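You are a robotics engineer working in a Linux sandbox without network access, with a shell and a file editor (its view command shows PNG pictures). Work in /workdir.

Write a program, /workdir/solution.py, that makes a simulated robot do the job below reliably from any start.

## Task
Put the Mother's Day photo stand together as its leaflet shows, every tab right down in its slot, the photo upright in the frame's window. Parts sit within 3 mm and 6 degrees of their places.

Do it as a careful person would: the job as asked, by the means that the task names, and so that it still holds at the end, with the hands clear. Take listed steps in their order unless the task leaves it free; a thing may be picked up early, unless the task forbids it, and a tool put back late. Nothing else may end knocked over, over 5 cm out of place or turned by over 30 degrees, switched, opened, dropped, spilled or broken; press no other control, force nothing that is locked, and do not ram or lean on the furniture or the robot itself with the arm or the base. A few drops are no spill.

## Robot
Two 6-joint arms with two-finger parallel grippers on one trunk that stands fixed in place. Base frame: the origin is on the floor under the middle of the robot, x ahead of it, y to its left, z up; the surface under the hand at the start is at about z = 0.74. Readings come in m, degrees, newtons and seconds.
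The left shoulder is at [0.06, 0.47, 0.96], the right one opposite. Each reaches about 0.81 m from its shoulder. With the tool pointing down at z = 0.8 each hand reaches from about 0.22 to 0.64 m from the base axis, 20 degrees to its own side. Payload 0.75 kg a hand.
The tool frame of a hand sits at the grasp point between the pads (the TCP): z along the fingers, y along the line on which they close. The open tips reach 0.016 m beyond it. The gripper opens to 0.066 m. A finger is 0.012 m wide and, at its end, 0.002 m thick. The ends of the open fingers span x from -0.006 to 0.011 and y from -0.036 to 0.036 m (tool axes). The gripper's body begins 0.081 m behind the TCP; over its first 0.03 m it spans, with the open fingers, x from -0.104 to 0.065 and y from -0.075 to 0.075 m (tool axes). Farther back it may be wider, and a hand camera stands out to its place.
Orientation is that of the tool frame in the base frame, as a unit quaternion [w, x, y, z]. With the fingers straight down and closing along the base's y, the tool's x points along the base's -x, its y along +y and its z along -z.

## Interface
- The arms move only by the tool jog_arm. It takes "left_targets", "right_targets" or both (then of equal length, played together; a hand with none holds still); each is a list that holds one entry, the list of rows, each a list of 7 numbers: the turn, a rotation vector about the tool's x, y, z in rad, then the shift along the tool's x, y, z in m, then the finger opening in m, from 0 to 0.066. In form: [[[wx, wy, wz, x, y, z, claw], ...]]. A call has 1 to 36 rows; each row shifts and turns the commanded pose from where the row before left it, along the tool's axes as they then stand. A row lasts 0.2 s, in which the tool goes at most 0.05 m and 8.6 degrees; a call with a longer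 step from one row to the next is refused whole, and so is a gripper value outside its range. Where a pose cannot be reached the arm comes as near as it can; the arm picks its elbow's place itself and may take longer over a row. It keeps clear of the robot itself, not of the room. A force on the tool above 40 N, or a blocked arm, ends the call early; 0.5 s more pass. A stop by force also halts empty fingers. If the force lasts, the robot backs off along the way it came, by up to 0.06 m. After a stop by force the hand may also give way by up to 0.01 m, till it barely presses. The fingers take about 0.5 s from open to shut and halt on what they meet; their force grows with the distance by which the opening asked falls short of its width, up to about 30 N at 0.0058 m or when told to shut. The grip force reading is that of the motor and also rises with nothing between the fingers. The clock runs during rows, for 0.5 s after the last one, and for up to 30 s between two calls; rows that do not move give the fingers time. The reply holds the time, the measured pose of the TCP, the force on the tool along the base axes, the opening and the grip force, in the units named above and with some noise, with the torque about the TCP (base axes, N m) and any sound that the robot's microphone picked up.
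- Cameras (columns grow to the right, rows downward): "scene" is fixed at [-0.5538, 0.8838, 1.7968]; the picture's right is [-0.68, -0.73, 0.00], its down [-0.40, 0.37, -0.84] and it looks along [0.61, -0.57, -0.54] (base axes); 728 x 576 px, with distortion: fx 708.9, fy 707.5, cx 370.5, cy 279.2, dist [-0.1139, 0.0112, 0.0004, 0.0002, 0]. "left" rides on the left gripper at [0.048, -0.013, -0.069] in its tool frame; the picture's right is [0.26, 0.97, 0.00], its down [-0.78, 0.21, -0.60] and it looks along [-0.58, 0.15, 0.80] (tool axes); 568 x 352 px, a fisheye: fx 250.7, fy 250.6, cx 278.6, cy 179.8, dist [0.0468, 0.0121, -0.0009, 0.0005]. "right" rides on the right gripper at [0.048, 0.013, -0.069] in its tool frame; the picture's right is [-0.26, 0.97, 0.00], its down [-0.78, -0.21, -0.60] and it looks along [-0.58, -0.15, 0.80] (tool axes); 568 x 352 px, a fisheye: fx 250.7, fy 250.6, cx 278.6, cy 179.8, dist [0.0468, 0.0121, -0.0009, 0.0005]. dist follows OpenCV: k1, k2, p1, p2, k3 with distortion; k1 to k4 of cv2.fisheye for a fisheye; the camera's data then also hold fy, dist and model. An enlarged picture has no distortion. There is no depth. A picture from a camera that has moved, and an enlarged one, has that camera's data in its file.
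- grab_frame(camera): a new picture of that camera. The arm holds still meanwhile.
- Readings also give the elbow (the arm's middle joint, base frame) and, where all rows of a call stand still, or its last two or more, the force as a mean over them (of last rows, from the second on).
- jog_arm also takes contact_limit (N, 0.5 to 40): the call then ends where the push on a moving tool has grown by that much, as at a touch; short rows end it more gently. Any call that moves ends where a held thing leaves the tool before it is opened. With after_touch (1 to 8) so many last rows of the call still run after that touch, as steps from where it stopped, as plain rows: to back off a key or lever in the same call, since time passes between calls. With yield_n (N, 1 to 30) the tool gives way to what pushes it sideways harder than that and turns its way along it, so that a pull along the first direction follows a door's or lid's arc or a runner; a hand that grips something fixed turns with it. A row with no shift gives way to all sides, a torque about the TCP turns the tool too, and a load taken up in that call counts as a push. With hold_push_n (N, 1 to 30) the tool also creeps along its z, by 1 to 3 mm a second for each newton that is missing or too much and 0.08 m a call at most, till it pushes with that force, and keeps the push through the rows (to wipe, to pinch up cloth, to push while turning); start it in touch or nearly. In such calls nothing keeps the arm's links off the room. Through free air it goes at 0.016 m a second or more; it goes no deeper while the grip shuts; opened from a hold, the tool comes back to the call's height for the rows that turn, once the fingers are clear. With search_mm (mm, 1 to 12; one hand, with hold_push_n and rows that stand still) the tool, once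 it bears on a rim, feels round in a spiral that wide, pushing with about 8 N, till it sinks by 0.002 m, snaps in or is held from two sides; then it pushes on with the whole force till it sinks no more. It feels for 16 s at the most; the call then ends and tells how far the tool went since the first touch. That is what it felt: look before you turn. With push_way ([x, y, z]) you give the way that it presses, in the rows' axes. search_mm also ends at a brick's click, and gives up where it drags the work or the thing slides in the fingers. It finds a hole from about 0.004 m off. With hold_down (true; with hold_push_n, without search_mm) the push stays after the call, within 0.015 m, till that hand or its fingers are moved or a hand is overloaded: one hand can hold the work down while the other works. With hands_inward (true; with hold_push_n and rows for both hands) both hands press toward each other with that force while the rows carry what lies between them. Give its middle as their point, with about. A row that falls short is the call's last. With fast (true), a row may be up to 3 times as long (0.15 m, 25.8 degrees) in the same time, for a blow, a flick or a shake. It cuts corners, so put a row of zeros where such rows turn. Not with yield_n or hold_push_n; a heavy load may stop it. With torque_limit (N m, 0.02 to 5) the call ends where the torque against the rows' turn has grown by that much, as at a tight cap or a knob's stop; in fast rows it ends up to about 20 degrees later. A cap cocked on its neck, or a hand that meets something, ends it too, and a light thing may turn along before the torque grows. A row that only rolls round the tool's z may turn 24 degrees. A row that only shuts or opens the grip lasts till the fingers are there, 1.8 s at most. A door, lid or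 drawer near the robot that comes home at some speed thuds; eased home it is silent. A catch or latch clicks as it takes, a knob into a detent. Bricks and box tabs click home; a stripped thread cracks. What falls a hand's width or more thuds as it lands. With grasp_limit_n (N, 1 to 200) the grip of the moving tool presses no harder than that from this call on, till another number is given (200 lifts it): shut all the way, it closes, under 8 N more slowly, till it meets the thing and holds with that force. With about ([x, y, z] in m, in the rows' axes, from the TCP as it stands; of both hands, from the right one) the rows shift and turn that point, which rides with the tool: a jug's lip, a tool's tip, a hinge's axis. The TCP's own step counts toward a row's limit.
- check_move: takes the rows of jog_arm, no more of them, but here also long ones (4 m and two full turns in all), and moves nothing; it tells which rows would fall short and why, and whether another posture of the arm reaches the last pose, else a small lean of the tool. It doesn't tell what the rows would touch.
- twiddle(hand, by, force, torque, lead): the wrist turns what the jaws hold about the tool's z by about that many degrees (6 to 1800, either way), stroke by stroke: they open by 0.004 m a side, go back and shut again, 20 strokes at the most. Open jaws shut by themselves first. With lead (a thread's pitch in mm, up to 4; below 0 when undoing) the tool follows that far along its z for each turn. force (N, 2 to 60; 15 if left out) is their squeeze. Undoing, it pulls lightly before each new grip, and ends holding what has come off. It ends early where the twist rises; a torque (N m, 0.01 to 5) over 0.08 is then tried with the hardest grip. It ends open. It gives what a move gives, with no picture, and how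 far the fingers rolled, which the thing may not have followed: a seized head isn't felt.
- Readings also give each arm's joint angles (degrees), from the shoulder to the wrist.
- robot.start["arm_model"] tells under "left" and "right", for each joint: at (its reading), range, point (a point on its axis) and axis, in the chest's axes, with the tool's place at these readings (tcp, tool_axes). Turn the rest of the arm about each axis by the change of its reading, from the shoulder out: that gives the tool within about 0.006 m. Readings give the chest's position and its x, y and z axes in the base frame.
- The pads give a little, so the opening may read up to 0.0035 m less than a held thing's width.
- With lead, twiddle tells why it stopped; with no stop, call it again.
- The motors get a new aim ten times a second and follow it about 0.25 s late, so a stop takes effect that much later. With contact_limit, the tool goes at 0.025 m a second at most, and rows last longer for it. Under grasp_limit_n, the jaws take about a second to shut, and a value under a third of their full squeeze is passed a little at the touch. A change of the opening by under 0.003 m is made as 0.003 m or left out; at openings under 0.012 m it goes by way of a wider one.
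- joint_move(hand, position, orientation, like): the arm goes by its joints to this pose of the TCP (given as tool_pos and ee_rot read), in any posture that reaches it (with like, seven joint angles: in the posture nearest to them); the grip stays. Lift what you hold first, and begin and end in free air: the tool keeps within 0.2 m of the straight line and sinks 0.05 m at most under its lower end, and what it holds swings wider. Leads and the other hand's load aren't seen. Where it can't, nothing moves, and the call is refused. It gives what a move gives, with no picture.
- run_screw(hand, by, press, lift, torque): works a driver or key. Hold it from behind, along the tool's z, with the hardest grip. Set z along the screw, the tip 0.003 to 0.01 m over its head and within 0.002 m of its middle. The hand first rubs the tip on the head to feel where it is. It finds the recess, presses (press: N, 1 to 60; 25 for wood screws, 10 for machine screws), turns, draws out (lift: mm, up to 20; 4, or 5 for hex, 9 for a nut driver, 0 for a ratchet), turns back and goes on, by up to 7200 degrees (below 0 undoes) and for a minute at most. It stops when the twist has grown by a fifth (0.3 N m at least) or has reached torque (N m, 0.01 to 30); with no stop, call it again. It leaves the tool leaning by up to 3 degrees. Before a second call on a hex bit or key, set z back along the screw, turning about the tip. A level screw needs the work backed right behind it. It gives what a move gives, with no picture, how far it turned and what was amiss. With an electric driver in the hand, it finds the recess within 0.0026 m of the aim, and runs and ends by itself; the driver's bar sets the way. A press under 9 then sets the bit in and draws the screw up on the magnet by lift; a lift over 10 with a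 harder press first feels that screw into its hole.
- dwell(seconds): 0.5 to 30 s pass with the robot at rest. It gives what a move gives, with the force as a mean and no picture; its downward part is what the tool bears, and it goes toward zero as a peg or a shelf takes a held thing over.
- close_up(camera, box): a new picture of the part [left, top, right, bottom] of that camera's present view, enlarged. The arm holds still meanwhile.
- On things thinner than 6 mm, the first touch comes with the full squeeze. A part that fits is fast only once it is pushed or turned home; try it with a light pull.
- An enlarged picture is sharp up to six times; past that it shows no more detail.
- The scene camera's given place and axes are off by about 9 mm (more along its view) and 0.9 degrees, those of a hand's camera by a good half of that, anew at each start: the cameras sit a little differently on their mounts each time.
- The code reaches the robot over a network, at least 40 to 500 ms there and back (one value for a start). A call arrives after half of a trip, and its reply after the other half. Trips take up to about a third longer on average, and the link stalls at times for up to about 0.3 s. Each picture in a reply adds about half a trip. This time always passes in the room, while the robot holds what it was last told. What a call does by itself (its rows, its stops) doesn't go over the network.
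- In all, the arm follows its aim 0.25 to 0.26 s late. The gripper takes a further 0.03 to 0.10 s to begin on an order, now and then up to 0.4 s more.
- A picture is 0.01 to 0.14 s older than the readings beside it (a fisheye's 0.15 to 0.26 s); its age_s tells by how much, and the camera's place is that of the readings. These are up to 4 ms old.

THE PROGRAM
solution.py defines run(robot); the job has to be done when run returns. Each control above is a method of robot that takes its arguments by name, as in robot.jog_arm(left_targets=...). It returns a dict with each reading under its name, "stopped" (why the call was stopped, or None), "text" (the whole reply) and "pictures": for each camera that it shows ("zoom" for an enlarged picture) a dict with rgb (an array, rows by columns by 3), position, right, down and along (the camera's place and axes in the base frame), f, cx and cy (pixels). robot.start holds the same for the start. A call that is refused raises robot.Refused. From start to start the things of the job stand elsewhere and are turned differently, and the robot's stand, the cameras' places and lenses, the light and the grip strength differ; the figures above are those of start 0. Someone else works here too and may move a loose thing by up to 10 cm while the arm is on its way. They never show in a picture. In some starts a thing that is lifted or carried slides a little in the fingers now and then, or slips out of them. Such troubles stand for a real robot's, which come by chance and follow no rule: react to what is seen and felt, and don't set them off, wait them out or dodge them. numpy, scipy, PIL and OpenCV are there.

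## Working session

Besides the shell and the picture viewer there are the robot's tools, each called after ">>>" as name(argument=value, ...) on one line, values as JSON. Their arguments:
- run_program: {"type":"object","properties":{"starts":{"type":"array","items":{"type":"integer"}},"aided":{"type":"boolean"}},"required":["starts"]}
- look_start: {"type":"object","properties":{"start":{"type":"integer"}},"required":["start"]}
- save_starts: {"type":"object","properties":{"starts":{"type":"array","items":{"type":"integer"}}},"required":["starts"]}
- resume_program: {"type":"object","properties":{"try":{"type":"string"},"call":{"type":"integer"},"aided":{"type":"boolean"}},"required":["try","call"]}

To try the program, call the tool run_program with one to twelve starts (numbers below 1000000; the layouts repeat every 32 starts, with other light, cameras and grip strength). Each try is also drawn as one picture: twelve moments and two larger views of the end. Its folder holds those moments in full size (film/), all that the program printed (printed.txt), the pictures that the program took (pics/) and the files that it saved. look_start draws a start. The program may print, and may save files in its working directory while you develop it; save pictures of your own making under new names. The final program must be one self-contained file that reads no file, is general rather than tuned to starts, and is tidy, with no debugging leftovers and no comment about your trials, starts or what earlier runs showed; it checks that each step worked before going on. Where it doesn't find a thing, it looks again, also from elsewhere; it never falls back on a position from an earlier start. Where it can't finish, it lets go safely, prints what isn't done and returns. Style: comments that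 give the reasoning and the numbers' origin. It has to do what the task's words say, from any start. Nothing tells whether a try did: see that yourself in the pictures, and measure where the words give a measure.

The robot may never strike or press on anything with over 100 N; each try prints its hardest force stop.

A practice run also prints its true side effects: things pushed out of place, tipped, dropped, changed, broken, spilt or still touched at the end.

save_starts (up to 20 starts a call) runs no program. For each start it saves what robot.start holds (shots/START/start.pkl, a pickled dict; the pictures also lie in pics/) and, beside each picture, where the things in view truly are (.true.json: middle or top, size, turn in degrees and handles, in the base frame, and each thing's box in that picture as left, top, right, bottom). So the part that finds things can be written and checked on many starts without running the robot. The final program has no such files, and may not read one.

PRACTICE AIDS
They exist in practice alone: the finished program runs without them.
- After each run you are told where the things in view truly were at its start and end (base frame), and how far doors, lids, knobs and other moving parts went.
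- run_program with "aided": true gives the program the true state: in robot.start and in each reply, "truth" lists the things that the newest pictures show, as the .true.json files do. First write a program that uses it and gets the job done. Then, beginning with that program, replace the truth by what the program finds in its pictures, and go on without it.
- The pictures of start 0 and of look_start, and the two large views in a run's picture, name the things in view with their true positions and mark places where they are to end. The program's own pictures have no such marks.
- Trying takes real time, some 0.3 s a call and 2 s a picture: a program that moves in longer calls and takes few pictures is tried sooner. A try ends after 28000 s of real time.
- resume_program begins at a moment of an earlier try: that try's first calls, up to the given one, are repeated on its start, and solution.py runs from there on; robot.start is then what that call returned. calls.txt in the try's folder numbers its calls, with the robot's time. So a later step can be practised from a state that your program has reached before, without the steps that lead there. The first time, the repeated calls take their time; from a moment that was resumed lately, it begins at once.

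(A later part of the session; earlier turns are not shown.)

View /workdir/view/s.png

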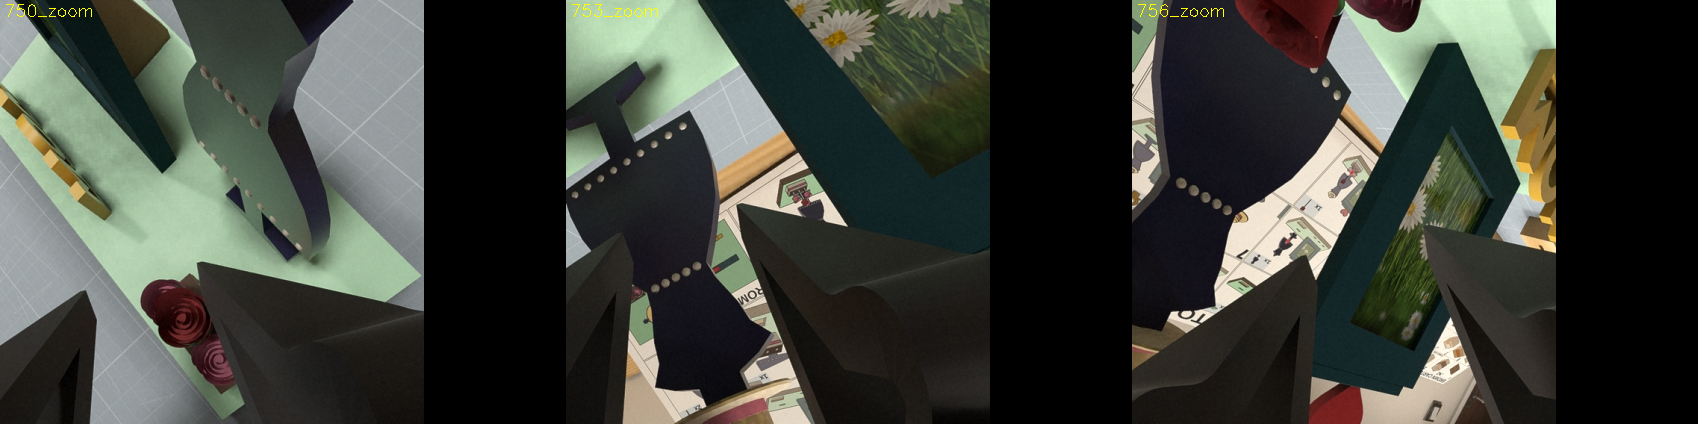

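>>> run_program(starts=[220,221,222,223,224,225,226,227,239,240])

```text
start 220: the program ran to its end; ended at 2065 s after 758 calls; force stops 0; side effects: none; picture: runs/043_start220/film.png
truly, at the start (base frame, m): pocket frame middle [0.587, 0.259, 0.831], turned -90.0 degrees; mounted photo middle [0.504, 0.259, 0.81], turned -90.0 degrees; heart crest middle [0.417, 0.259, 0.779], turned -90.0 degrees; sloping strut middle [0.571, -0.341, 0.799], turned -90.0 degrees; navy dress form middle [0.587, -0.241, 0.84], turned -90.0 degrees; little sun hat middle [0.466, 0.173, 0.757], turned 129.0 degrees; letter m middle [0.497, -0.206, 0.772], turned -90.0 degrees; letter o middle [0.497, -0.336, 0.773], turned -90.0 degrees; letter m middle [0.497, -0.271, 0.772], turned -90.0 degrees; matchbox planter middle [0.374, -0.036, 0.763], turned -78.0 degrees; short paper rose middle [0.322, -0.182, 0.758], turned 101.0 degrees; short paper rose middle [0.601, -0.383, 0.751], turned 37.0 degrees; tall paper rose middle [0.38, -0.374, 0.751], turned -4.0 degrees; photo stand project board middle [0.462, -0.006, 0.753], turned -90.0 degrees; slotted base middle [0.502, -0.006, 0.759], turned -90.0 degrees; photo stand leaflet middle [0.769, -0.065, 0.873], turned -91.0 degrees
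truly, at the end (base frame, m): pocket frame middle [0.515, 0.051, 0.838], turned -90.0 degrees; mounted photo middle [0.515, 0.051, 0.845], turned -90.0 degrees; heart crest middle [0.515, 0.05, 0.935], turned -90.0 degrees; sloping strut middle [0.541, 0.052, 0.805], turned -90.0 degrees; navy dress form middle [0.528, -0.063, 0.847], turned -90.0 degrees; little sun hat middle [0.529, -0.064, 0.935], turned 96.0 degrees; letter m middle [0.472, 0.016, 0.779], turned -90.0 degrees; letter o middle [0.473, 0.053, 0.779], turned -90.0 degrees; letter m middle [0.473, 0.09, 0.779], turned -90.0 degrees; matchbox planter middle [0.475, -0.09, 0.777], turned -91.0 degrees; short paper rose middle [0.475, -0.074, 0.797], turned 151.0 degrees; short paper rose middle [0.475, -0.108, 0.797], turned 178.0 degrees; tall paper rose middle [0.475, -0.091, 0.808], turned 102.0 degrees
The photo stand is put together.

start 221: the program ran to its end; ended at 2306 s after 853 calls; force stops 0; side effects: none; picture: runs/043_start221/film.png
truly, at the start (base frame, m): pocket frame middle [0.587, 0.259, 0.831], turned -90.0 degrees; mounted photo middle [0.504, 0.259, 0.81], turned -90.0 degrees; heart crest middle [0.417, 0.259, 0.779], turned -90.0 degrees; sloping strut middle [0.571, -0.341, 0.799], turned -90.0 degrees; navy dress form middle [0.587, -0.241, 0.84], turned -90.0 degrees; little sun hat middle [0.606, 0.033, 0.757], turned -173.0 degrees; letter m middle [0.497, -0.206, 0.772], turned -90.0 degrees; letter o middle [0.497, -0.336, 0.773], turned -90.0 degrees; letter m middle [0.497, -0.271, 0.772], turned -90.0 degrees; matchbox planter middle [0.403, 0.124, 0.763], turned -176.0 degrees; short paper rose middle [0.444, -0.26, 0.758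], turned 178.0 degrees; short paper rose middle [0.331, -0.306, 0.758], turned -39.0 degrees; tall paper rose middle [0.619, -0.073, 0.754], turned -68.0 degrees; photo stand project board middle [0.462, -0.006, 0.753], turned -90.0 degrees; slotted base middle [0.502, -0.006, 0.759], turned -90.0 degrees; photo stand leaflet middle [0.778, -0.089, 0.873], turned -85.0 degrees
truly, at the end (base frame, m): pocket frame middle [0.513, 0.049, 0.838], turned -90.0 degrees; mounted photo middle [0.513, 0.049, 0.845], turned -90.0 degrees; heart crest middle [0.513, 0.05, 0.935], turned -90.0 degrees; sloping strut middle [0.539, 0.049, 0.805], turned -90.0 degrees; navy dress form middle [0.527, -0.065, 0.847], turned -90.0 degrees; little sun hat middle [0.527, -0.066, 0.935], turned 149.0 degrees; letter m middle [0.471, 0.014, 0.779], turned -90.0 degrees; letter o middle [0.471, 0.05, 0.779], turned -90.0 degrees; letter m middle [0.471, 0.088, 0.779], turned -90.0 degrees; matchbox planter middle [0.474, -0.093, 0.777], turned 90.0 degrees; short paper rose middle [0.473, -0.076, 0.797], turned 136.0 degrees; short paper rose middle [0.473, -0.109, 0.797], turned 165.0 degrees; tall paper rose middle [0.473, -0.093, 0.808], turned 90.0 degrees
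The photo stand is put together.

start 222: the program ran to its end; ended at 1975 s after 733 calls; force stops 0; side effects: none; picture: runs/043_start222/film.png
truly, at the start (base frame, m): pocket frame middle [0.587, 0.209, 0.831], turned -90.0 degrees; mounted photo middle [0.504, 0.209, 0.81], turned -90.0 degrees; heart crest middle [0.417, 0.209, 0.779], turned -90.0 degrees; sloping strut middle [0.571, -0.391, 0.799], turned -90.0 degrees; navy dress form middle [0.587, -0.291, 0.84], turned -90.0 degrees; little sun hat middle [0.326, -0.077, 0.757], turned 109.0 degrees; letter m middle [0.497, -0.256, 0.772], turned -90.0 degrees; letter o middle [0.497, -0.386, 0.773], turned -90.0 degrees; letter m middle [0.497, -0.321, 0.772], turned -90.0 degrees; matchbox planter middle [0.4, 0.0, 0.763], turned -148.0 degrees; short paper rose middle [0.433, -0.225, 0.758], turned 64.0 degrees; short paper rose middle [0.384, -0.282, 0.758], turned -27.0 degrees; tall paper rose middle [0.447, -0.315, 0.755], turned 36.0 degrees; photo stand project board middle [0.462, -0.056, 0.753], turned -90.0 degrees; slotted base middle [0.502, -0.056, 0.759], turned -90.0 degrees
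truly, at the end (base frame, m): pocket frame middle [0.512, 0.0, 0.838], turned -90.0 degrees; mounted photo middle [0.512, 0.0, 0.845], turned -90.0 degrees; heart crest middle [0.513, 0.001, 0.935], turned -90.0 degrees; sloping strut middle [0.538, 0.0, 0.805], turned -90.0 degrees; navy dress form middle [0.526, -0.115, 0.847], turned -90.0 degrees; little sun hat middle [0.526, -0.115, 0.935], turned 36.0 degrees; letter m middle [0.469, -0.035, 0.779], turned -90.0 degrees; letter o middle [0.469, 0.002, 0.779], turned -91.0 degrees; letter m middle [0.469, 0.039, 0.779], turned -90.0 degrees; matchbox planter middle [0.473, -0.142, 0.777], turned -90.0 degrees; short paper rose middle [0.472, -0.125, 0.797], turned 105.0 degrees; short paper rose middle [0.473, -0.16, 0.797], turned -180.0 degrees; tall paper rose middle [0.472, -0.143, 0.808], turned 120.0 degrees; cardboard base middle [0.556, 0.446, 0.745], turned 88.0 degrees
The photo stand is put together.

start 223: the program ran to its end; ended at 2729 s after 985 calls; force stops 0; side effects: none; picture: runs/043_start223/film.png
truly, at the start (base frame, m): pocket frame middle [0.587, 0.259, 0.831], turned -90.0 degrees; mounted photo middle [0.504, 0.259, 0.81], turned -90.0 degrees; heart crest middle [0.417, 0.259, 0.779], turned -90.0 degrees; sloping strut middle [0.571, -0.341, 0.799], turned -90.0 degrees; navy dress form middle [0.587, -0.241, 0.84], turned -90.0 degrees; little sun hat middle [0.604, 0.081, 0.757], turned -5.0 degrees; letter m middle [0.497, -0.206, 0.772], turned -90.0 degrees; letter o middle [0.497, -0.336, 0.773], turned -90.0 degrees; letter m middle [0.497, -0.271, 0.772], turned -90.0 degrees; matchbox planter middle [0.351, 0.059, 0.763], turned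 -118.0 degrees; short paper rose middle [0.383, -0.013, 0.758], turned -23.0 degrees; short paper rose middle [0.291, 0.015, 0.751], turned -131.0 degrees; tall paper rose middle [0.609, -0.287, 0.755], turned -45.0 degrees; photo stand project board middle [0.462, -0.006, 0.753], turned -90.0 degrees; slotted base middle [0.502, -0.006, 0.759], turned -90.0 degrees; photo stand leaflet middle [0.796, -0.027, 0.873], turned -92.0 degrees
truly, at the end (base frame, m): pocket frame middle [0.517, 0.052, 0.838], turned -90.0 degrees; mounted photo middle [0.516, 0.052, 0.845], turned -90.0 degrees; heart crest middle [0.517, 0.053, 0.935], turned -90.0 degrees; sloping strut middle [0.542, 0.052, 0.805], turned -90.0 degrees; navy dress form middle [0.53, -0.063, 0.847], turned -91.0 degrees; little sun hat middle [0.531, -0.062, 0.935], turned -155.0 degrees; letter m middle [0.474, 0.016, 0.779], turned -90.0 degrees; letter o middle [0.474, 0.053, 0.779], turned -90.0 degrees; letter m middle [0.474, 0.091, 0.779], turned -90.0 degrees; matchbox planter middle [0.477, -0.09, 0.777], turned -90.0 degrees; short paper rose middle [0.478, -0.073, 0.797], turned -179.0 degrees; short paper rose middle [0.478, -0.107, 0.797], turned -180.0 degrees; tall paper rose middle [0.479, -0.091, 0.808], turned -46.0 degrees
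The photo stand is put together.

start 224: the program ran to its end; ended at 2111 s after 736 calls; force stops 0; side effects: none; picture: runs/043_start224/film.png
truly, at the start (base frame, m): pocket frame middle [0.587, 0.259, 0.831], turned -90.0 degrees; mounted photo middle [0.504, 0.259, 0.81], turned -90.0 degrees; heart crest middle [0.417, 0.259, 0.779], turned -90.0 degrees; sloping strut middle [0.571, -0.341, 0.799], turned -90.0 degrees; navy dress form middle [0.587, -0.241, 0.84], turned -90.0 degrees; little sun hat middle [0.399, -0.004, 0.757], turned -91.0 degrees; letter m middle [0.497, -0.206, 0.772], turned -90.0 degrees; letter o middle [0.497, -0.336, 0.773], turned -90.0 degrees; letter m middle [0.497, -0.271, 0.772], turned -90.0 degrees; matchbox planter middle [0.342, -0.16, 0.763], turned 150.0 degrees; short paper rose middle [0.363, -0.051, 0.758], turned 59.0 degrees; tall paper rose middle [0.376, -0.331, 0.755], turned -25.0 degrees; photo stand project board middle [0.462, -0.006, 0.753], turned -90.0 degrees; slotted base middle [0.502, -0.006, 0.759], turned -90.0 degrees
truly, at the end (base frame, m): pocket frame middle [0.513, 0.054, 0.838], turned -91.0 degrees; mounted photo middle [0.513, 0.054, 0.845], turned -91.0 degrees; heart crest middle [0.513, 0.055, 0.935], turned -91.0 degrees; sloping strut middle [0.538, 0.054, 0.805], turned -91.0 degrees; navy dress form middle [0.526, -0.061, 0.847], turned -91.0 degrees; little sun hat middle [0.525, -0.061, 0.935], turned -142.0 degrees; letter m middle [0.47, 0.019, 0.779], turned -91.0 degrees; letter o middle [0.47, 0.056, 0.779], turned -91.0 degrees; letter m middle [0.471, 0.093, 0.779], turned -91.0 degrees; matchbox planter middle [0.472, -0.088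, 0.777], turned -91.0 degrees; short paper rose middle [0.472, -0.104, 0.797], turned 149.0 degrees; short paper rose middle [0.473, -0.071, 0.797], turned 149.0 degrees; tall paper rose middle [0.471, -0.089, 0.808], turned 90.0 degrees; cardboard base middle [0.618, 0.458, 0.745], turned 93.0 degrees
The photo stand is put together.

start 225: the program ran to its end; ended at 2183 s after 778 calls; force stops 0; side effects: none; picture: runs/043_start225/film.png
truly, at the start (base frame, m): pocket frame middle [0.587, 0.259, 0.831], turned -90.0 degrees; mounted photo middle [0.504, 0.259, 0.81], turned -90.0 degrees; heart crest middle [0.417, 0.259, 0.779], turned -90.0 degrees; sloping strut middle [0.571, -0.341, 0.799], turned -90.0 degrees; navy dress form middle [0.587, -0.241, 0.84], turned -90.0 degrees; little sun hat middle [0.318, 0.199, 0.757], turned 50.0 degrees; letter m middle [0.497, -0.206, 0.772], turned -90.0 degrees; letter o middle [0.497, -0.336, 0.773], turned -90.0 degrees; letter m middle [0.497, -0.271, 0.772], turned -90.0 degrees; matchbox planter middle [0.389, 0.001, 0.763], turned -2.0 degrees; short paper rose middle [0.416, -0.483, 0.749], turned 173.0 degrees; short paper rose middle [0.331, -0.144, 0.758], turned 179.0 degrees; tall paper rose middle [0.617, -0.106, 0.755], turned -17.0 degrees; photo stand project board middle [0.462, -0.006, 0.753], turned -90.0 degrees; slotted base middle [0.502, -0.006, 0.759], turned -90.0 degrees
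truly, at the end (base frame, m): pocket frame middle [0.514, 0.05, 0.838], turned -90.0 degrees; mounted photo middle [0.514, 0.051, 0.845], turned -90.0 degrees; heart crest middle [0.514, 0.049, 0.935], turned -90.0 degrees; sloping strut middle [0.539, 0.051, 0.805], turned -90.0 degrees; navy dress form middle [0.527, -0.064, 0.847], turned -90.0 degrees; little sun hat middle [0.527, -0.064, 0.935], turned 129.0 degrees; letter m middle [0.47, 0.015, 0.779], turned -90.0 degrees; letter o middle [0.471, 0.052, 0.779], turned -90.0 degrees; letter m middle [0.471, 0.089, 0.779], turned -90.0 degrees; matchbox planter middle [0.474, -0.091, 0.777], turned 90.0 degrees; short paper rose middle [0.474, -0.108, 0.797], turned 180.0 degrees; short paper rose middle [0.475, -0.073, 0.797], turned 149.0 degrees; tall paper rose middle [0.475, -0.09, 0.808], turned 150.0 degrees; cardboard base middle [0.576, 0.455, 0.745], turned 92.0 degrees
The photo stand is put together.

start 226: the program ran to its end; ended at 2052 s after 764 calls; force stops 0; side effects: none; picture: runs/043_start226/film.png
truly, at the start (base frame, m): pocket frame middle [0.587, 0.259, 0.831], turned -90.0 degrees; mounted photo middle [0.504, 0.259, 0.81], turned -90.0 degrees; heart crest middle [0.417, 0.259, 0.779], turned -90.0 degrees; sloping strut middle [0.571, -0.341, 0.799], turned -90.0 degrees; navy dress form middle [0.587, -0.241, 0.84], turned -90.0 degrees; little sun hat middle [0.398, -0.17, 0.757], turned 166.0 degrees; letter m middle [0.497, -0.206, 0.772], turned -90.0 degrees; letter o middle [0.497, -0.336, 0.773], turned -90.0 degrees; letter m middle [0.497, -0.271, 0.772], turned -90.0 degrees; matchbox planter middle [0.364, 0.192, 0.763], turned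 -125.0 degrees; short paper rose middle [0.277, -0.035, 0.749], turned 4.0 degrees; short paper rose middle [0.582, -0.374, 0.758], turned -82.0 degrees; tall paper rose middle [0.395, -0.071, 0.755], turned 171.0 degrees; slotted base middle [0.502, -0.006, 0.759], turned -90.0 degrees; photo stand project board middle [0.462, -0.006, 0.753], turned -90.0 degrees; photo stand leaflet middle [0.776, 0.064, 0.873], turned -87.0 degrees
truly, at the end (base frame, m): pocket frame middle [0.519, 0.054, 0.838], turned -91.0 degrees; mounted photo middle [0.519, 0.053, 0.845], turned -92.0 degrees; heart crest middle [0.519, 0.053, 0.935], turned -91.0 degrees; sloping strut middle [0.545, 0.053, 0.805], turned -91.0 degrees; navy dress form middle [0.53, -0.061, 0.847], turned -91.0 degrees; little sun hat middle [0.53, -0.061, 0.935], turned 101.0 degrees; letter m middle [0.476, 0.019, 0.779], turned -91.0 degrees; letter o middle [0.476, 0.056, 0.779], turned -92.0 degrees; letter m middle [0.478, 0.093, 0.779], turned -91.0 degrees; matchbox planter middle [0.477, -0.087, 0.777], turned -91.0 degrees; short paper rose middle [0.478, -0.07, 0.797], turned 118.0 degrees; short paper rose middle [0.477, -0.104, 0.797], turned 88.0 degrees; tall paper rose middle [0.477, -0.088, 0.808], turned 73.0 degrees; cardboard base middle [0.635, 0.486, 0.745], turned 73.0 degrees
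The photo stand is put together.

start 227: the program ran to its end; ended at 2056 s after 803 calls; force stops 0; side effects: none; picture: runs/043_start227/film.png
truly, at the start (base frame, m): pocket frame middle [0.587, 0.259, 0.831], turned -90.0 degrees; mounted photo middle [0.504, 0.259, 0.81], turned -90.0 degrees; heart crest middle [0.417, 0.259, 0.779], turned -90.0 degrees; sloping strut middle [0.571, -0.341, 0.799], turned -90.0 degrees; navy dress form middle [0.587, -0.241, 0.84], turned -90.0 degrees; little sun hat middle [0.284, 0.183, 0.755], turned -175.0 degrees; letter m middle [0.497, -0.206, 0.772], turned -90.0 degrees; letter o middle [0.497, -0.336, 0.773], turned -90.0 degrees; letter m middle [0.497, -0.271, 0.772], turned -90.0 degrees; matchbox planter middle [0.343, -0.412, 0.752], turned -172.0 degrees; short paper rose middle [0.307, -0.031, 0.758], turned -4.0 degrees; short paper rose middle [0.368, -0.299, 0.758], turned -8.0 degrees; tall paper rose middle [0.466, -0.199, 0.755], turned -175.0 degrees; photo stand project board middle [0.462, -0.006, 0.753], turned -90.0 degrees; slotted base middle [0.502, -0.006, 0.759], turned -90.0 degrees
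truly, at the end (base frame, m): pocket frame middle [0.513, 0.048, 0.838], turned -90.0 degrees; mounted photo middle [0.513, 0.047, 0.845], turned -90.0 degrees; heart crest middle [0.513, 0.049, 0.935], turned -90.0 degrees; sloping strut middle [0.538, 0.048, 0.805], turned -90.0 degrees; navy dress form middle [0.528, -0.067, 0.847], turned -90.0 degrees; little sun hat middle [0.527, -0.067, 0.935], turned -32.0 degrees; letter m middle [0.471, 0.012, 0.779], turned -90.0 degrees; letter o middle [0.47, 0.048, 0.779], turned -90.0 degrees; letter m middle [0.47, 0.086, 0.779], turned -89.0 degrees; matchbox planter middle [0.475, -0.094, 0.777], turned -90.0 degrees; short paper rose middle [0.475, -0.078, 0.797], turned 180.0 degrees; short paper rose middle [0.475, -0.112, 0.797], turned -58.0 degrees; tall paper rose middle [0.474, -0.094, 0.808], turned 121.0 degrees; cardboard base middle [0.662, 0.506, 0.745], turned 100.0 degrees
The photo stand is put together.

start 239: the program ran to its end; ended at 2557 s after 940 calls; force stops 0; side effects: none; picture: runs/043_start239/film.png
truly, at the start (base frame, m): pocket frame middle [0.587, 0.259, 0.831], turned -90.0 degrees; mounted photo middle [0.504, 0.259, 0.81], turned -90.0 degrees; heart crest middle [0.417, 0.259, 0.779], turned -90.0 degrees; sloping strut middle [0.571, -0.341, 0.799], turned -90.0 degrees; navy dress form middle [0.587, -0.241, 0.84], turned -90.0 degrees; little sun hat middle [0.401, 0.06, 0.757], turned -53.0 degrees; letter m middle [0.497, -0.206, 0.772], turned -90.0 degrees; letter o middle [0.497, -0.336, 0.773], turned -90.0 degrees; letter m middle [0.497, -0.271, 0.772], turned -90.0 degrees; matchbox planter middle [0.302, -0.07, 0.763],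 turned -162.0 degrees; short paper rose middle [0.593, -0.128, 0.758], turned -34.0 degrees; short paper rose middle [0.635, -0.304, 0.753], turned -60.0 degrees; tall paper rose middle [0.641, -0.227, 0.746], turned -28.0 degrees; photo stand project board middle [0.462, -0.006, 0.753], turned -90.0 degrees; slotted base middle [0.502, -0.006, 0.759], turned -90.0 degrees
truly, at the end (base frame, m): pocket frame middle [0.521, 0.054, 0.838], turned -89.0 degrees; mounted photo middle [0.521, 0.054, 0.845], turned -89.0 degrees; heart crest middle [0.521, 0.055, 0.935], turned -89.0 degrees; sloping strut middle [0.547, 0.054, 0.805], turned -89.0 degrees; navy dress form middle [0.537, -0.061, 0.847], turned -89.0 degrees; little sun hat middle [0.537, -0.06, 0.935], turned -44.0 degrees; letter m middle [0.479, 0.017, 0.779], turned -89.0 degrees; letter o middle [0.479, 0.054, 0.779], turned -89.0 degrees; letter m middle [0.478, 0.091, 0.779], turned -89.0 degrees; matchbox planter middle [0.485, -0.088, 0.777], turned -89.0 degrees; short paper rose middle [0.485, -0.071, 0.797], turned 150.0 degrees; short paper rose middle [0.486, -0.105, 0.797], turned 151.0 degrees; tall paper rose middle [0.484, -0.088, 0.808], turned -74.0 degrees; cardboard base middle [0.602, 0.482, 0.745], turned 107.0 degrees
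The photo stand is put together.

start 240: the program ran to its end; ended at 2242 s after 725 calls; force stops 0; side effects: none; picture: runs/043_start240/film.png
truly, at the start (base frame, m): pocket frame middle [0.637, 0.259, 0.831], turned -90.0 degrees; mounted photo middle [0.554, 0.259, 0.81], turned -90.0 degrees; heart crest middle [0.467, 0.259, 0.779], turned -90.0 degrees; sloping strut middle [0.621, -0.341, 0.799], turned -90.0 degrees; navy dress form middle [0.637, -0.241, 0.84], turned -90.0 degrees; little sun hat middle [0.346, 0.053, 0.757], turned -54.0 degrees; letter m middle [0.547, -0.206, 0.772], turned -90.0 degrees; letter o middle [0.547, -0.336, 0.773], turned -90.0 degrees; letter m middle [0.547, -0.271, 0.772], turned -90.0 degrees; matchbox planter middle [0.424, -0.361, 0.763], turned -97.0 degrees; short paper rose middle [0.498, -0.339, 0.775], turned -77.0 degrees; short paper rose middle [0.399, -0.243, 0.758], turned 148.0 degrees; tall paper rose middle [0.398, -0.177, 0.755], turned 21.0 degrees; photo stand project board middle [0.512, -0.006, 0.753], turned -90.0 degrees; slotted base middle [0.552, -0.006, 0.759], turned -90.0 degrees
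truly, at the end (base frame, m): pocket frame middle [0.554, 0.027, 0.838], turned -92.0 degrees; mounted photo middle [0.554, 0.028, 0.845], turned -92.0 degrees; heart crest middle [0.554, 0.026, 0.935], turned -92.0 degrees; sloping strut middle [0.579, 0.026, 0.805], turned -92.0 degrees; navy dress form middle [0.563, -0.088, 0.847], turned -92.0 degrees; little sun hat middle [0.564, -0.088, 0.935], turned -104.0 degrees; letter m middle [0.51, -0.007, 0.779], turned -92.0 degrees; letter o middle [0.511, 0.03, 0.779], turned -92.0 degrees; letter m middle [0.512, 0.067, 0.779], turned -92.0 degrees; matchbox planter middle [0.51, -0.113, 0.777], turned -92.0 degrees; short paper rose middle [0.509, -0.13, 0.797], turned -119.0 degrees; short paper rose middle [0.511, -0.096, 0.797], turned 161.0 degrees; tall paper rose middle [0.509, -0.114, 0.808], turned 179.0 degrees; cardboard base middle [0.63, 0.494, 0.745], turned 74.0 degrees
The photo stand is put together.
```

```bash
cd /workdir; cmp solution.py final_042.py && df -h . | tail -1
```

```text
/dev/vda        252G   11G   72G  13% /
```

>>> run_program(starts=[228,229,230,231,232,233])

```text
start 228: the program ran to its end; ended at 2098 s after 781 calls; force stops 0; side effects: none; picture: runs/044_start228/film.png
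truly, at the start (base frame, m): pocket frame middle [0.587, 0.259, 0.831], turned -90.0 degrees; mounted photo middle [0.504, 0.259, 0.81], turned -90.0 degrees; heart crest middle [0.417, 0.259, 0.779], turned -90.0 degrees; sloping strut middle [0.571, -0.341, 0.799], turned -90.0 degrees; navy dress form middle [0.587, -0.241, 0.84], turned -90.0 degrees; little sun hat middle [0.497, 0.174, 0.757], turned 157.0 degrees; letter m middle [0.497, -0.206, 0.772], turned -90.0 degrees; letter o middle [0.497, -0.336, 0.773], turned -90.0 degrees; letter m middle [0.497, -0.271, 0.772], turned -90.0 degrees; matchbox planter middle [0.299, 0.084, 0.763], turned -38.0 degrees; short paper rose middle [0.608, -0.047, 0.758], turned -149.0 degrees; short paper rose middle [0.624, -0.104, 0.753], turned 96.0 degrees; tall paper rose middle [0.544, -0.206, 0.755], turned -15.0 degrees; photo stand project board middle [0.462, -0.006, 0.753], turned -90.0 degrees; slotted base middle [0.502, -0.006, 0.759], turned -90.0 degrees
truly, at the end (base frame, m): pocket frame middle [0.516, 0.054, 0.838], turned -90.0 degrees; mounted photo middle [0.516, 0.054, 0.845], turned -90.0 degrees; heart crest middle [0.516, 0.053, 0.935], turned -90.0 degrees; sloping strut middle [0.541, 0.054, 0.805], turned -90.0 degrees; navy dress form middle [0.529, -0.061, 0.847], turned -91.0 degrees; little sun hat middle [0.53, -0.06, 0.935], turned 121.0 degrees; letter m middle [0.473, 0.018, 0.779], turned -90.0 degrees; letter o middle [0.473, 0.056, 0.779], turned -91.0 degrees; letter m middle [0.473, 0.092, 0.779], turned -90.0 degrees; matchbox planter middle [0.476, -0.087, 0.777], turned -91.0 degrees; short paper rose middle [0.476, -0.105, 0.797], turned -150.0 degrees; short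 paper rose middle [0.477, -0.07, 0.797], turned 120.0 degrees; tall paper rose middle [0.475, -0.088, 0.808], turned 180.0 degrees; cardboard base middle [0.573, 0.494, 0.745], turned 105.0 degrees
The photo stand is put together.

start 229: the program ran to its end; ended at 2572 s after 936 calls; force stops 0; side effects: none; picture: runs/044_start229/film.png
truly, at the start (base frame, m): pocket frame middle [0.587, 0.259, 0.831], turned -90.0 degrees; mounted photo middle [0.504, 0.259, 0.81], turned -90.0 degrees; heart crest middle [0.417, 0.259, 0.779], turned -90.0 degrees; sloping strut middle [0.571, -0.341, 0.799], turned -90.0 degrees; navy dress form middle [0.587, -0.241, 0.84], turned -90.0 degrees; little sun hat middle [0.303, 0.234, 0.757], turned -132.0 degrees; letter m middle [0.497, -0.206, 0.772], turned -90.0 degrees; letter o middle [0.497, -0.336, 0.773], turned -90.0 degrees; letter m middle [0.497, -0.271, 0.772], turned -90.0 degrees; matchbox planter middle [0.405, 0.066, 0.763], turned -166.0 degrees; short paper rose middle [0.618, -0.088, 0.758], turned -83.0 degrees; short paper rose middle [0.684, -0.356, 0.749], turned 150.0 degrees; tall paper rose middle [0.424, -0.165, 0.755], turned 58.0 degrees; slotted base middle [0.502, -0.006, 0.759], turned -90.0 degrees; photo stand project board middle [0.462, -0.006, 0.753], turned -90.0 degrees; photo stand leaflet middle [0.77, -0.007, 0.873], turned -94.0 degrees
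truly, at the end (base frame, m): pocket frame middle [0.505, 0.038, 0.838], turned -89.0 degrees; mounted photo middle [0.505, 0.038, 0.845], turned -89.0 degrees; heart crest middle [0.505, 0.037, 0.935], turned -89.0 degrees; sloping strut middle [0.53, 0.039, 0.805], turned -89.0 degrees; navy dress form middle [0.52, -0.076, 0.847], turned -89.0 degrees; little sun hat middle [0.52, -0.076, 0.935], turned -48.0 degrees; letter m middle [0.462, 0.002, 0.779], turned -89.0 degrees; letter o middle [0.462, 0.039, 0.779], turned -89.0 degrees; letter m middle [0.462, 0.076, 0.779], turned -89.0 degrees; matchbox planter middle [0.468, -0.104, 0.777], turned -89.0 degrees; short paper rose middle [0.467, -0.087, 0.797], turned 106.0 degrees; short paper rose middle [0.469, -0.12, 0.797], turned -149.0 degrees; tall paper rose middle [0.466, -0.103, 0.808], turned 150.0 degrees
The photo stand is put together.

start 230: the program ran to its end; ended at 1999 s after 715 calls; force stops 0; side effects: none; picture: runs/044_start230/film.png
truly, at the start (base frame, m): pocket frame middle [0.537, 0.259, 0.831], turned -90.0 degrees; mounted photo middle [0.454, 0.259, 0.81], turned -90.0 degrees; heart crest middle [0.367, 0.259, 0.779], turned -90.0 degrees; sloping strut middle [0.521, -0.341, 0.799], turned -90.0 degrees; navy dress form middle [0.537, -0.241, 0.84], turned -90.0 degrees; little sun hat middle [0.554, -0.055, 0.757], turned 179.0 degrees; letter m middle [0.447, -0.206, 0.772], turned -90.0 degrees; letter o middle [0.447, -0.336, 0.773], turned -90.0 degrees; letter m middle [0.447, -0.271, 0.772], turned -90.0 degrees; matchbox planter middle [0.311, -0.16, 0.763], turned 175.0 degrees; short paper rose middle [0.491, -0.204, 0.758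], turned -46.0 degrees; short paper rose middle [0.295, 0.042, 0.758], turned -25.0 degrees; tall paper rose middle [0.403, -0.328, 0.755], turned 167.0 degrees; photo stand project board middle [0.412, -0.006, 0.753], turned -90.0 degrees; slotted base middle [0.452, -0.006, 0.759], turned -90.0 degrees
truly, at the end (base frame, m): pocket frame middle [0.462, 0.049, 0.838], turned -90.0 degrees; mounted photo middle [0.462, 0.049, 0.845], turned -90.0 degrees; heart crest middle [0.462, 0.05, 0.935], turned -90.0 degrees; sloping strut middle [0.487, 0.048, 0.805], turned -90.0 degrees; navy dress form middle [0.475, -0.066, 0.847], turned -90.0 degrees; little sun hat middle [0.475, -0.066, 0.935], turned 177.0 degrees; letter m middle [0.418, 0.013, 0.779], turned -90.0 degrees; letter o middle [0.419, 0.05, 0.779], turned -90.0 degrees; letter m middle [0.419, 0.087, 0.779], turned -90.0 degrees; matchbox planter middle [0.422, -0.093, 0.777], turned 90.0 degrees; short paper rose middle [0.422, -0.111, 0.797], turned -165.0 degrees; short paper rose middle [0.422, -0.075, 0.797], turned 74.0 degrees; tall paper rose middle [0.42, -0.094, 0.808], turned 150.0 degrees; cardboard base middle [0.547, 0.469, 0.745], turned 96.0 degrees
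The photo stand is put together.

start 231: the program ran to its end; ended at 1988 s after 756 calls; force stops 0; side effects: none; picture: runs/044_start231/film.png
truly, at the start (base frame, m): pocket frame middle [0.537, 0.209, 0.831], turned -90.0 degrees; mounted photo middle [0.454, 0.209, 0.81], turned -90.0 degrees; heart crest middle [0.367, 0.209, 0.779], turned -90.0 degrees; sloping strut middle [0.521, -0.391, 0.799], turned -90.0 degrees; navy dress form middle [0.537, -0.291, 0.84], turned -90.0 degrees; little sun hat middle [0.335, -0.196, 0.757], turned -158.0 degrees; letter m middle [0.447, -0.256, 0.772], turned -90.0 degrees; letter o middle [0.447, -0.386, 0.773], turned -90.0 degrees; letter m middle [0.447, -0.321, 0.772], turned -90.0 degrees; matchbox planter middle [0.289, -0.118, 0.763], turned 47.0 degrees; short paper rose middle [0.337, -0.43, 0.758], turned -89.0 degrees; short paper rose middle [0.312, -0.287, 0.758], turned 121.0 degrees; tall paper rose middle [0.319, -0.34, 0.755], turned -31.0 degrees; photo stand project board middle [0.412, -0.056, 0.753], turned -90.0 degrees; slotted base middle [0.452, -0.056, 0.759], turned -90.0 degrees
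truly, at the end (base frame, m): pocket frame middle [0.464, 0.002, 0.838], turned -90.0 degrees; mounted photo middle [0.463, 0.001, 0.845], turned -90.0 degrees; heart crest middle [0.464, 0.003, 0.935], turned -90.0 degrees; sloping strut middle [0.489, 0.002, 0.805], turned -90.0 degrees; navy dress form middle [0.477, -0.113, 0.847], turned -90.0 degrees; little sun hat middle [0.477, -0.114, 0.935], turned -85.0 degrees; letter m middle [0.421, -0.034, 0.779], turned -90.0 degrees; letter o middle [0.421, 0.003, 0.779], turned -91.0 degrees; letter m middle [0.421, 0.04, 0.779], turned -90.0 degrees; matchbox planter middle [0.424, -0.14, 0.777], turned -90.0 degrees; short paper rose middle [0.424, -0.157, 0.797], turned 165.0 degrees; short paper rose middle [0.425, -0.124, 0.797], turned -150.0 degrees; tall paper rose middle [0.425, -0.139, 0.808], turned 179.0 degrees; cardboard base middle [0.606, 0.465, 0.745], turned 90.0 degrees
The photo stand is put together.

start 232: the program ran to its end; ended at 2123 s after 692 calls; force stops 0; side effects: none; picture: runs/044_start232/film.png
truly, at the start (base frame, m): pocket frame middle [0.587, 0.259, 0.831], turned -90.0 degrees; mounted photo middle [0.504, 0.259, 0.81], turned -90.0 degrees; heart crest middle [0.417, 0.259, 0.779], turned -90.0 degrees; sloping strut middle [0.571, -0.341, 0.799], turned -90.0 degrees; navy dress form middle [0.587, -0.241, 0.84], turned -90.0 degrees; little sun hat middle [0.405, -0.041, 0.757], turned -177.0 degrees; letter m middle [0.497, -0.206, 0.772], turned -90.0 degrees; letter o middle [0.497, -0.336, 0.773], turned -90.0 degrees; letter m middle [0.497, -0.271, 0.772], turned -90.0 degrees; matchbox planter middle [0.315, -0.119, 0.763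], turned 161.0 degrees; short paper rose middle [0.352, 0.05, 0.758], turned 113.0 degrees; short paper rose middle [0.379, -0.356, 0.758], turned -146.0 degrees; tall paper rose middle [0.581, -0.391, 0.751], turned -118.0 degrees; photo stand project board middle [0.462, -0.006, 0.753], turned -90.0 degrees; slotted base middle [0.502, -0.006, 0.759], turned -90.0 degrees
truly, at the end (base frame, m): pocket frame middle [0.511, 0.055, 0.838], turned -90.0 degrees; mounted photo middle [0.511, 0.055, 0.845], turned -90.0 degrees; heart crest middle [0.511, 0.054, 0.935], turned -90.0 degrees; sloping strut middle [0.536, 0.054, 0.805], turned -90.0 degrees; navy dress form middle [0.524, -0.06, 0.847], turned -90.0 degrees; little sun hat middle [0.525, -0.06, 0.935], turned 122.0 degrees; letter m middle [0.468, 0.019, 0.779], turned -90.0 degrees; letter o middle [0.468, 0.056, 0.779], turned -90.0 degrees; letter m middle [0.468, 0.093, 0.779], turned -90.0 degrees; matchbox planter middle [0.471, -0.088, 0.777], turned 90.0 degrees; short paper rose middle [0.471, -0.07, 0.797], turned 44.0 degrees; short paper rose middle [0.47, -0.105, 0.797], turned -180.0 degrees; tall paper rose middle [0.47, -0.086, 0.808], turned -166.0 degrees
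The photo stand is put together.

start 233: the program ran to its end; ended at 2473 s after 866 calls; force stops 0; side effects: none; picture: runs/044_start233/film.png
truly, at the start (base frame, m): pocket frame middle [0.637, 0.259, 0.831], turned -90.0 degrees; mounted photo middle [0.554, 0.259, 0.81], turned -90.0 degrees; heart crest middle [0.467, 0.259, 0.779], turned -90.0 degrees; sloping strut middle [0.621, -0.341, 0.799], turned -90.0 degrees; navy dress form middle [0.637, -0.241, 0.84], turned -90.0 degrees; little sun hat middle [0.349, 0.005, 0.757], turned 69.0 degrees; letter m middle [0.547, -0.206, 0.772], turned -90.0 degrees; letter o middle [0.547, -0.336, 0.773], turned -90.0 degrees; letter m middle [0.547, -0.271, 0.772], turned -90.0 degrees; matchbox planter middle [0.356, -0.214, 0.763], turned -145.0 degrees; short paper rose middle [0.322, -0.094, 0.765], turned 11.0 degrees; short paper rose middle [0.449, -0.163, 0.758], turned -130.0 degrees; tall paper rose middle [0.491, -0.18, 0.755], turned 47.0 degrees; photo stand project board middle [0.512, -0.006, 0.753], turned -90.0 degrees; slotted base middle [0.552, -0.006, 0.759], turned -90.0 degrees
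truly, at the end (base frame, m): pocket frame middle [0.56, 0.023, 0.838], turned -91.0 degrees; mounted photo middle [0.56, 0.024, 0.845], turned -91.0 degrees; heart crest middle [0.56, 0.024, 0.935], turned -90.0 degrees; sloping strut middle [0.586, 0.023, 0.805], turned -91.0 degrees; navy dress form middle [0.573, -0.091, 0.847], turned -91.0 degrees; little sun hat middle [0.573, -0.091, 0.935], turned 10.0 degrees; letter m middle [0.517, -0.012, 0.779], turned -91.0 degrees; letter o middle [0.518, 0.025, 0.779], turned -91.0 degrees; letter m middle [0.518, 0.062, 0.779], turned -91.0 degrees; matchbox planter middle [0.519, -0.118, 0.777], turned 89.0 degrees; short paper rose middle [0.519, -0.134, 0.797], turned 149.0 degrees; short paper rose middle [0.52, -0.101, 0.797], turned 150.0 degrees; tall paper rose middle [0.52, -0.117, 0.808], turned 119.0 degrees; cardboard base middle [0.654, 0.467, 0.745], turned 94.0 degrees
The photo stand is put together.
```

```bash
cd /workdir; cmp solution.py final_042.py && echo same; ls runs | tail -8
```

```text
same
043_start239
043_start240
044_start228
044_start229
044_start230
044_start231
044_start232
044_start233
```

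>>> run_program(starts=[234,235,236,237,238,241])

```text
start 234: the program ran to its end; ended at 2427 s after 834 calls; force stops 0; side effects: none; picture: runs/045_start234/film.png
truly, at the start (base frame, m): pocket frame middle [0.487, 0.259, 0.831], turned -90.0 degrees; mounted photo middle [0.404, 0.259, 0.81], turned -90.0 degrees; heart crest middle [0.317, 0.259, 0.779], turned -90.0 degrees; sloping strut middle [0.471, -0.341, 0.799], turned -90.0 degrees; navy dress form middle [0.487, -0.241, 0.84], turned -90.0 degrees; little sun hat middle [0.329, -0.172, 0.758], turned -94.0 degrees; letter m middle [0.397, -0.206, 0.772], turned -90.0 degrees; letter o middle [0.397, -0.336, 0.773], turned -90.0 degrees; letter m middle [0.397, -0.271, 0.772], turned -90.0 degrees; matchbox planter middle [0.503, -0.059, 0.763], turned -129.0 degrees; short paper rose middle [0.494, -0.175, 0.758], turned 67.0 degrees; short paper rose middle [0.452, -0.262, 0.758], turned -141.0 degrees; tall paper rose middle [0.348, -0.247, 0.755], turned 10.0 degrees; slotted base middle [0.402, -0.006, 0.759], turned -90.0 degrees; photo stand project board middle [0.362, -0.006, 0.753], turned -90.0 degrees; photo stand leaflet middle [0.675, -0.069, 0.873], turned -90.0 degrees
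truly, at the end (base frame, m): pocket frame middle [0.412, 0.053, 0.838], turned -90.0 degrees; mounted photo middle [0.413, 0.053, 0.845], turned -90.0 degrees; heart crest middle [0.413, 0.053, 0.935], turned -90.0 degrees; navy dress form middle [0.426, -0.062, 0.847], turned -91.0 degrees; little sun hat middle [0.426, -0.062, 0.935], turned -148.0 degrees; letter m middle [0.369, 0.017, 0.779], turned -90.0 degrees; letter o middle [0.369, 0.055, 0.779], turned -91.0 degrees; letter m middle [0.37, 0.091, 0.779], turned -90.0 degrees; matchbox planter middle [0.372, -0.089, 0.777], turned -90.0 degrees; short paper rose middle [0.372, -0.071, 0.797], turned 120.0 degrees; short paper rose middle [0.373, -0.106, 0.797], turned 179.0 degrees; tall paper rose middle [0.371, -0.09, 0.808], turned -165.0 degrees; cardboard base middle [0.573, 0.511, 0.745], turned 98.0 degrees
The photo stand is put together.

start 235: the program ran to its end; ended at 2218 s after 799 calls; force stops 0; side effects: none; picture: runs/045_start235/film.png
truly, at the start (base frame, m): pocket frame middle [0.587, 0.259, 0.831], turned -90.0 degrees; mounted photo middle [0.504, 0.259, 0.81], turned -90.0 degrees; heart crest middle [0.417, 0.259, 0.779], turned -90.0 degrees; sloping strut middle [0.571, -0.341, 0.799], turned -90.0 degrees; navy dress form middle [0.587, -0.241, 0.84], turned -90.0 degrees; little sun hat middle [0.342, 0.141, 0.757], turned -80.0 degrees; letter m middle [0.497, -0.206, 0.772], turned -90.0 degrees; letter o middle [0.497, -0.336, 0.773], turned -90.0 degrees; letter m middle [0.497, -0.271, 0.772], turned -90.0 degrees; matchbox planter middle [0.388, -0.016, 0.763], turned -147.0 degrees; short paper rose middle [0.381, 0.052, 0.758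], turned -94.0 degrees; short paper rose middle [0.594, -0.027, 0.758], turned -14.0 degrees; tall paper rose middle [0.622, -0.254, 0.755], turned 164.0 degrees; photo stand project board middle [0.462, -0.006, 0.753], turned -90.0 degrees; slotted base middle [0.502, -0.006, 0.759], turned -90.0 degrees
truly, at the end (base frame, m): pocket frame middle [0.513, 0.052, 0.838], turned -90.0 degrees; mounted photo middle [0.513, 0.052, 0.845], turned -90.0 degrees; heart crest middle [0.513, 0.053, 0.935], turned -91.0 degrees; sloping strut middle [0.539, 0.052, 0.805], turned -91.0 degrees; navy dress form middle [0.526, -0.063, 0.847], turned -90.0 degrees; little sun hat middle [0.527, -0.062, 0.935], turned -110.0 degrees; letter m middle [0.47, 0.017, 0.779], turned -90.0 degrees; letter o middle [0.471, 0.054, 0.779], turned -90.0 degrees; letter m middle [0.471, 0.091, 0.779], turned -91.0 degrees; matchbox planter middle [0.473, -0.089, 0.777], turned -91.0 degrees; short paper rose middle [0.474, -0.073, 0.797], turned 45.0 degrees; short paper rose middle [0.472, -0.105, 0.797], turned 164.0 degrees; tall paper rose middle [0.472, -0.09, 0.808], turned 134.0 degrees; cardboard base middle [0.608, 0.492, 0.745], turned 87.0 degrees
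The photo stand is put together.

start 236: the program ran to its end; ended at 1746 s after 658 calls; force stops 0; side effects: none; picture: runs/045_start236/film.png
truly, at the start (base frame, m): pocket frame middle [0.637, 0.209, 0.831], turned -90.0 degrees; mounted photo middle [0.554, 0.209, 0.81], turned -90.0 degrees; heart crest middle [0.467, 0.209, 0.779], turned -90.0 degrees; sloping strut middle [0.621, -0.391, 0.799], turned -90.0 degrees; navy dress form middle [0.637, -0.291, 0.84], turned -90.0 degrees; little sun hat middle [0.367, -0.145, 0.757], turned -112.0 degrees; letter m middle [0.547, -0.256, 0.772], turned -90.0 degrees; letter o middle [0.547, -0.386, 0.773], turned -90.0 degrees; letter m middle [0.547, -0.321, 0.772], turned -90.0 degrees; matchbox planter middle [0.405, 0.128, 0.763], turned 110.0 degrees; short paper rose middle [0.507, -0.429, 0.754], turned 171.0 degrees; short paper rose middle [0.378, -0.227, 0.758], turned 98.0 degrees; tall paper rose middle [0.724, -0.442, 0.747], turned 142.0 degrees; photo stand project board middle [0.512, -0.056, 0.753], turned -90.0 degrees; slotted base middle [0.552, -0.056, 0.759], turned -90.0 degrees
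truly, at the end (base frame, m): pocket frame middle [0.566, 0.004, 0.838], turned -90.0 degrees; mounted photo middle [0.566, 0.004, 0.845], turned -89.0 degrees; heart crest middle [0.566, 0.005, 0.935], turned -89.0 degrees; sloping strut middle [0.591, 0.004, 0.805], turned -90.0 degrees; navy dress form middle [0.581, -0.111, 0.847], turned -90.0 degrees; little sun hat middle [0.581, -0.11, 0.935], turned -179.0 degrees; letter m middle [0.524, -0.032, 0.779], turned -89.0 degrees; letter o middle [0.523, 0.005, 0.779], turned -90.0 degrees; letter m middle [0.523, 0.042, 0.779], turned -90.0 degrees; matchbox planter middle [0.528, -0.138, 0.777], turned 91.0 degrees; short paper rose middle [0.528, -0.155, 0.797], turned 150.0 degrees; short paper rose middle [0.527, -0.12, 0.797], turned 75.0 degrees; tall paper rose middle [0.528, -0.138, 0.808], turned 106.0 degrees
The photo stand is put together.

start 237: the program ran to its end; ended at 2101 s after 803 calls; force stops 0; side effects: none; picture: runs/045_start237/film.png
truly, at the start (base frame, m): pocket frame middle [0.587, 0.259, 0.831], turned -90.0 degrees; mounted photo middle [0.504, 0.259, 0.81], turned -90.0 degrees; heart crest middle [0.417, 0.259, 0.779], turned -90.0 degrees; sloping strut middle [0.571, -0.341, 0.799], turned -90.0 degrees; navy dress form middle [0.587, -0.241, 0.84], turned -90.0 degrees; little sun hat middle [0.284, -0.156, 0.755], turned 104.0 degrees; letter m middle [0.497, -0.206, 0.772], turned -90.0 degrees; letter o middle [0.497, -0.336, 0.773], turned -90.0 degrees; letter m middle [0.497, -0.271, 0.772], turned -90.0 degrees; matchbox planter middle [0.366, 0.199, 0.763], turned 179.0 degrees; short paper rose middle [0.45, -0.374, 0.758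], turned -89.0 degrees; short paper rose middle [0.471, -0.168, 0.758], turned -179.0 degrees; tall paper rose middle [0.386, -0.348, 0.755], turned 29.0 degrees; photo stand project board middle [0.462, -0.006, 0.753], turned -90.0 degrees; slotted base middle [0.502, -0.006, 0.759], turned -90.0 degrees
truly, at the end (base frame, m): pocket frame middle [0.511, 0.051, 0.838], turned -90.0 degrees; mounted photo middle [0.511, 0.051, 0.845], turned -90.0 degrees; heart crest middle [0.511, 0.051, 0.935], turned -90.0 degrees; sloping strut middle [0.536, 0.051, 0.805], turned -90.0 degrees; navy dress form middle [0.525, -0.064, 0.847], turned -90.0 degrees; little sun hat middle [0.524, -0.064, 0.935], turned -27.0 degrees; letter m middle [0.468, 0.015, 0.779], turned -90.0 degrees; letter o middle [0.468, 0.052, 0.779], turned -90.0 degrees; letter m middle [0.468, 0.089, 0.779], turned -90.0 degrees; matchbox planter middle [0.471, -0.091, 0.777], turned 90.0 degrees; short paper rose middle [0.471, -0.108, 0.797], turned 149.0 degrees; short paper rose middle [0.472, -0.074, 0.797], turned 165.0 degrees; tall paper rose middle [0.472, -0.09, 0.808], turned 90.0 degrees; cardboard base middle [0.583, 0.468, 0.745], turned 100.0 degrees
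The photo stand is put together.

start 238: the program ran to its end; ended at 1710 s after 657 calls; force stops 0; side effects: none; picture: runs/045_start238/film.png
truly, at the start (base frame, m): pocket frame middle [0.537, 0.159, 0.831], turned -90.0 degrees; mounted photo middle [0.454, 0.159, 0.81], turned -90.0 degrees; heart crest middle [0.367, 0.159, 0.779], turned -90.0 degrees; sloping strut middle [0.521, -0.441, 0.799], turned -90.0 degrees; navy dress form middle [0.537, -0.341, 0.84], turned -90.0 degrees; little sun hat middle [0.353, 0.069, 0.757], turned 122.0 degrees; letter m middle [0.447, -0.306, 0.772], turned -90.0 degrees; letter o middle [0.447, -0.436, 0.773], turned -90.0 degrees; letter m middle [0.447, -0.371, 0.772], turned -90.0 degrees; matchbox planter middle [0.314, -0.059, 0.763], turned 31.0 degrees; short paper rose middle [0.571, -0.371, 0.758], turned 162.0 degrees; short paper rose middle [0.521, -0.478, 0.758], turned 96.0 degrees; tall paper rose middle [0.354, -0.222, 0.755], turned 124.0 degrees; slotted base middle [0.452, -0.106, 0.759], turned -90.0 degrees; photo stand project board middle [0.412, -0.106, 0.753], turned -90.0 degrees; cardboard base middle [0.465, 0.353, 0.745], turned 87.0 degrees
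truly, at the end (base frame, m): pocket frame middle [0.46, -0.05, 0.838], turned -90.0 degrees; mounted photo middle [0.46, -0.051, 0.845], turned -90.0 degrees; heart crest middle [0.46, -0.049, 0.935], turned -90.0 degrees; sloping strut middle [0.485, -0.05, 0.805], turned -90.0 degrees; navy dress form middle [0.474, -0.165, 0.847], turned -90.0 degrees; little sun hat middle [0.474, -0.165, 0.935], turned 96.0 degrees; letter m middle [0.417, -0.086, 0.779], turned -90.0 degrees; letter o middle [0.417, -0.049, 0.779], turned -90.0 degrees; letter m middle [0.417, -0.012, 0.779], turned -90.0 degrees; matchbox planter middle [0.42, -0.192, 0.777], turned 90.0 degrees; short paper rose middle [0.421, -0.209, 0.797], turned -151.0 degrees; short paper rose middle [0.421, -0.175, 0.797], turned -165.0 degrees; tall paper rose middle [0.42, -0.19, 0.808], turned -165.0 degrees; cardboard base middle [0.465, 0.353, 0.745], turned 87.0 degrees
The photo stand is put together.

start 241: the program ran to its end; ended at 2185 s after 855 calls; force stops 0; side effects: none; picture: runs/045_start241/film.png
truly, at the start (base frame, m): pocket frame middle [0.637, 0.209, 0.831], turned -90.0 degrees; mounted photo middle [0.554, 0.209, 0.81], turned -90.0 degrees; heart crest middle [0.467, 0.209, 0.779], turned -90.0 degrees; sloping strut middle [0.621, -0.391, 0.799], turned -90.0 degrees; navy dress form middle [0.637, -0.291, 0.84], turned -90.0 degrees; little sun hat middle [0.397, -0.235, 0.757], turned 97.0 degrees; letter m middle [0.547, -0.256, 0.772], turned -90.0 degrees; letter o middle [0.547, -0.386, 0.773], turned -90.0 degrees; letter m middle [0.547, -0.321, 0.772], turned -90.0 degrees; matchbox planter middle [0.328, -0.047, 0.76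], turned 9.0 degrees; short paper rose middle [0.391, 0.011, 0.758], turned 67.0 degrees; short paper rose middle [0.36, -0.308, 0.758], turned 160.0 degrees; tall paper rose middle [0.591, -0.295, 0.755], turned 179.0 degrees; photo stand project board middle [0.512, -0.056, 0.753], turned -90.0 degrees; slotted base middle [0.552, -0.056, 0.759], turned -90.0 degrees
truly, at the end (base frame, m): pocket frame middle [0.568, -0.006, 0.838], turned -92.0 degrees; mounted photo middle [0.568, -0.005, 0.845], turned -92.0 degrees; heart crest middle [0.568, -0.007, 0.935], turned -91.0 degrees; navy dress form middle [0.578, -0.121, 0.847], turned -92.0 degrees; little sun hat middle [0.578, -0.121, 0.935], turned 25.0 degrees; letter m middle [0.523, -0.04, 0.779], turned -92.0 degrees; letter o middle [0.525, -0.003, 0.779], turned -92.0 degrees; letter m middle [0.526, 0.034, 0.779], turned -93.0 degrees; matchbox planter middle [0.523, -0.146, 0.777], turned 88.0 degrees; short paper rose middle [0.525, -0.129, 0.797], turned 159.0 degrees; short paper rose middle [0.523, -0.163, 0.797], turned 148.0 degrees; tall paper rose middle [0.523, -0.145, 0.808], turned 103.0 degrees; cardboard base middle [0.622, 0.432, 0.745], turned 80.0 degrees
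The photo stand is put together.
```

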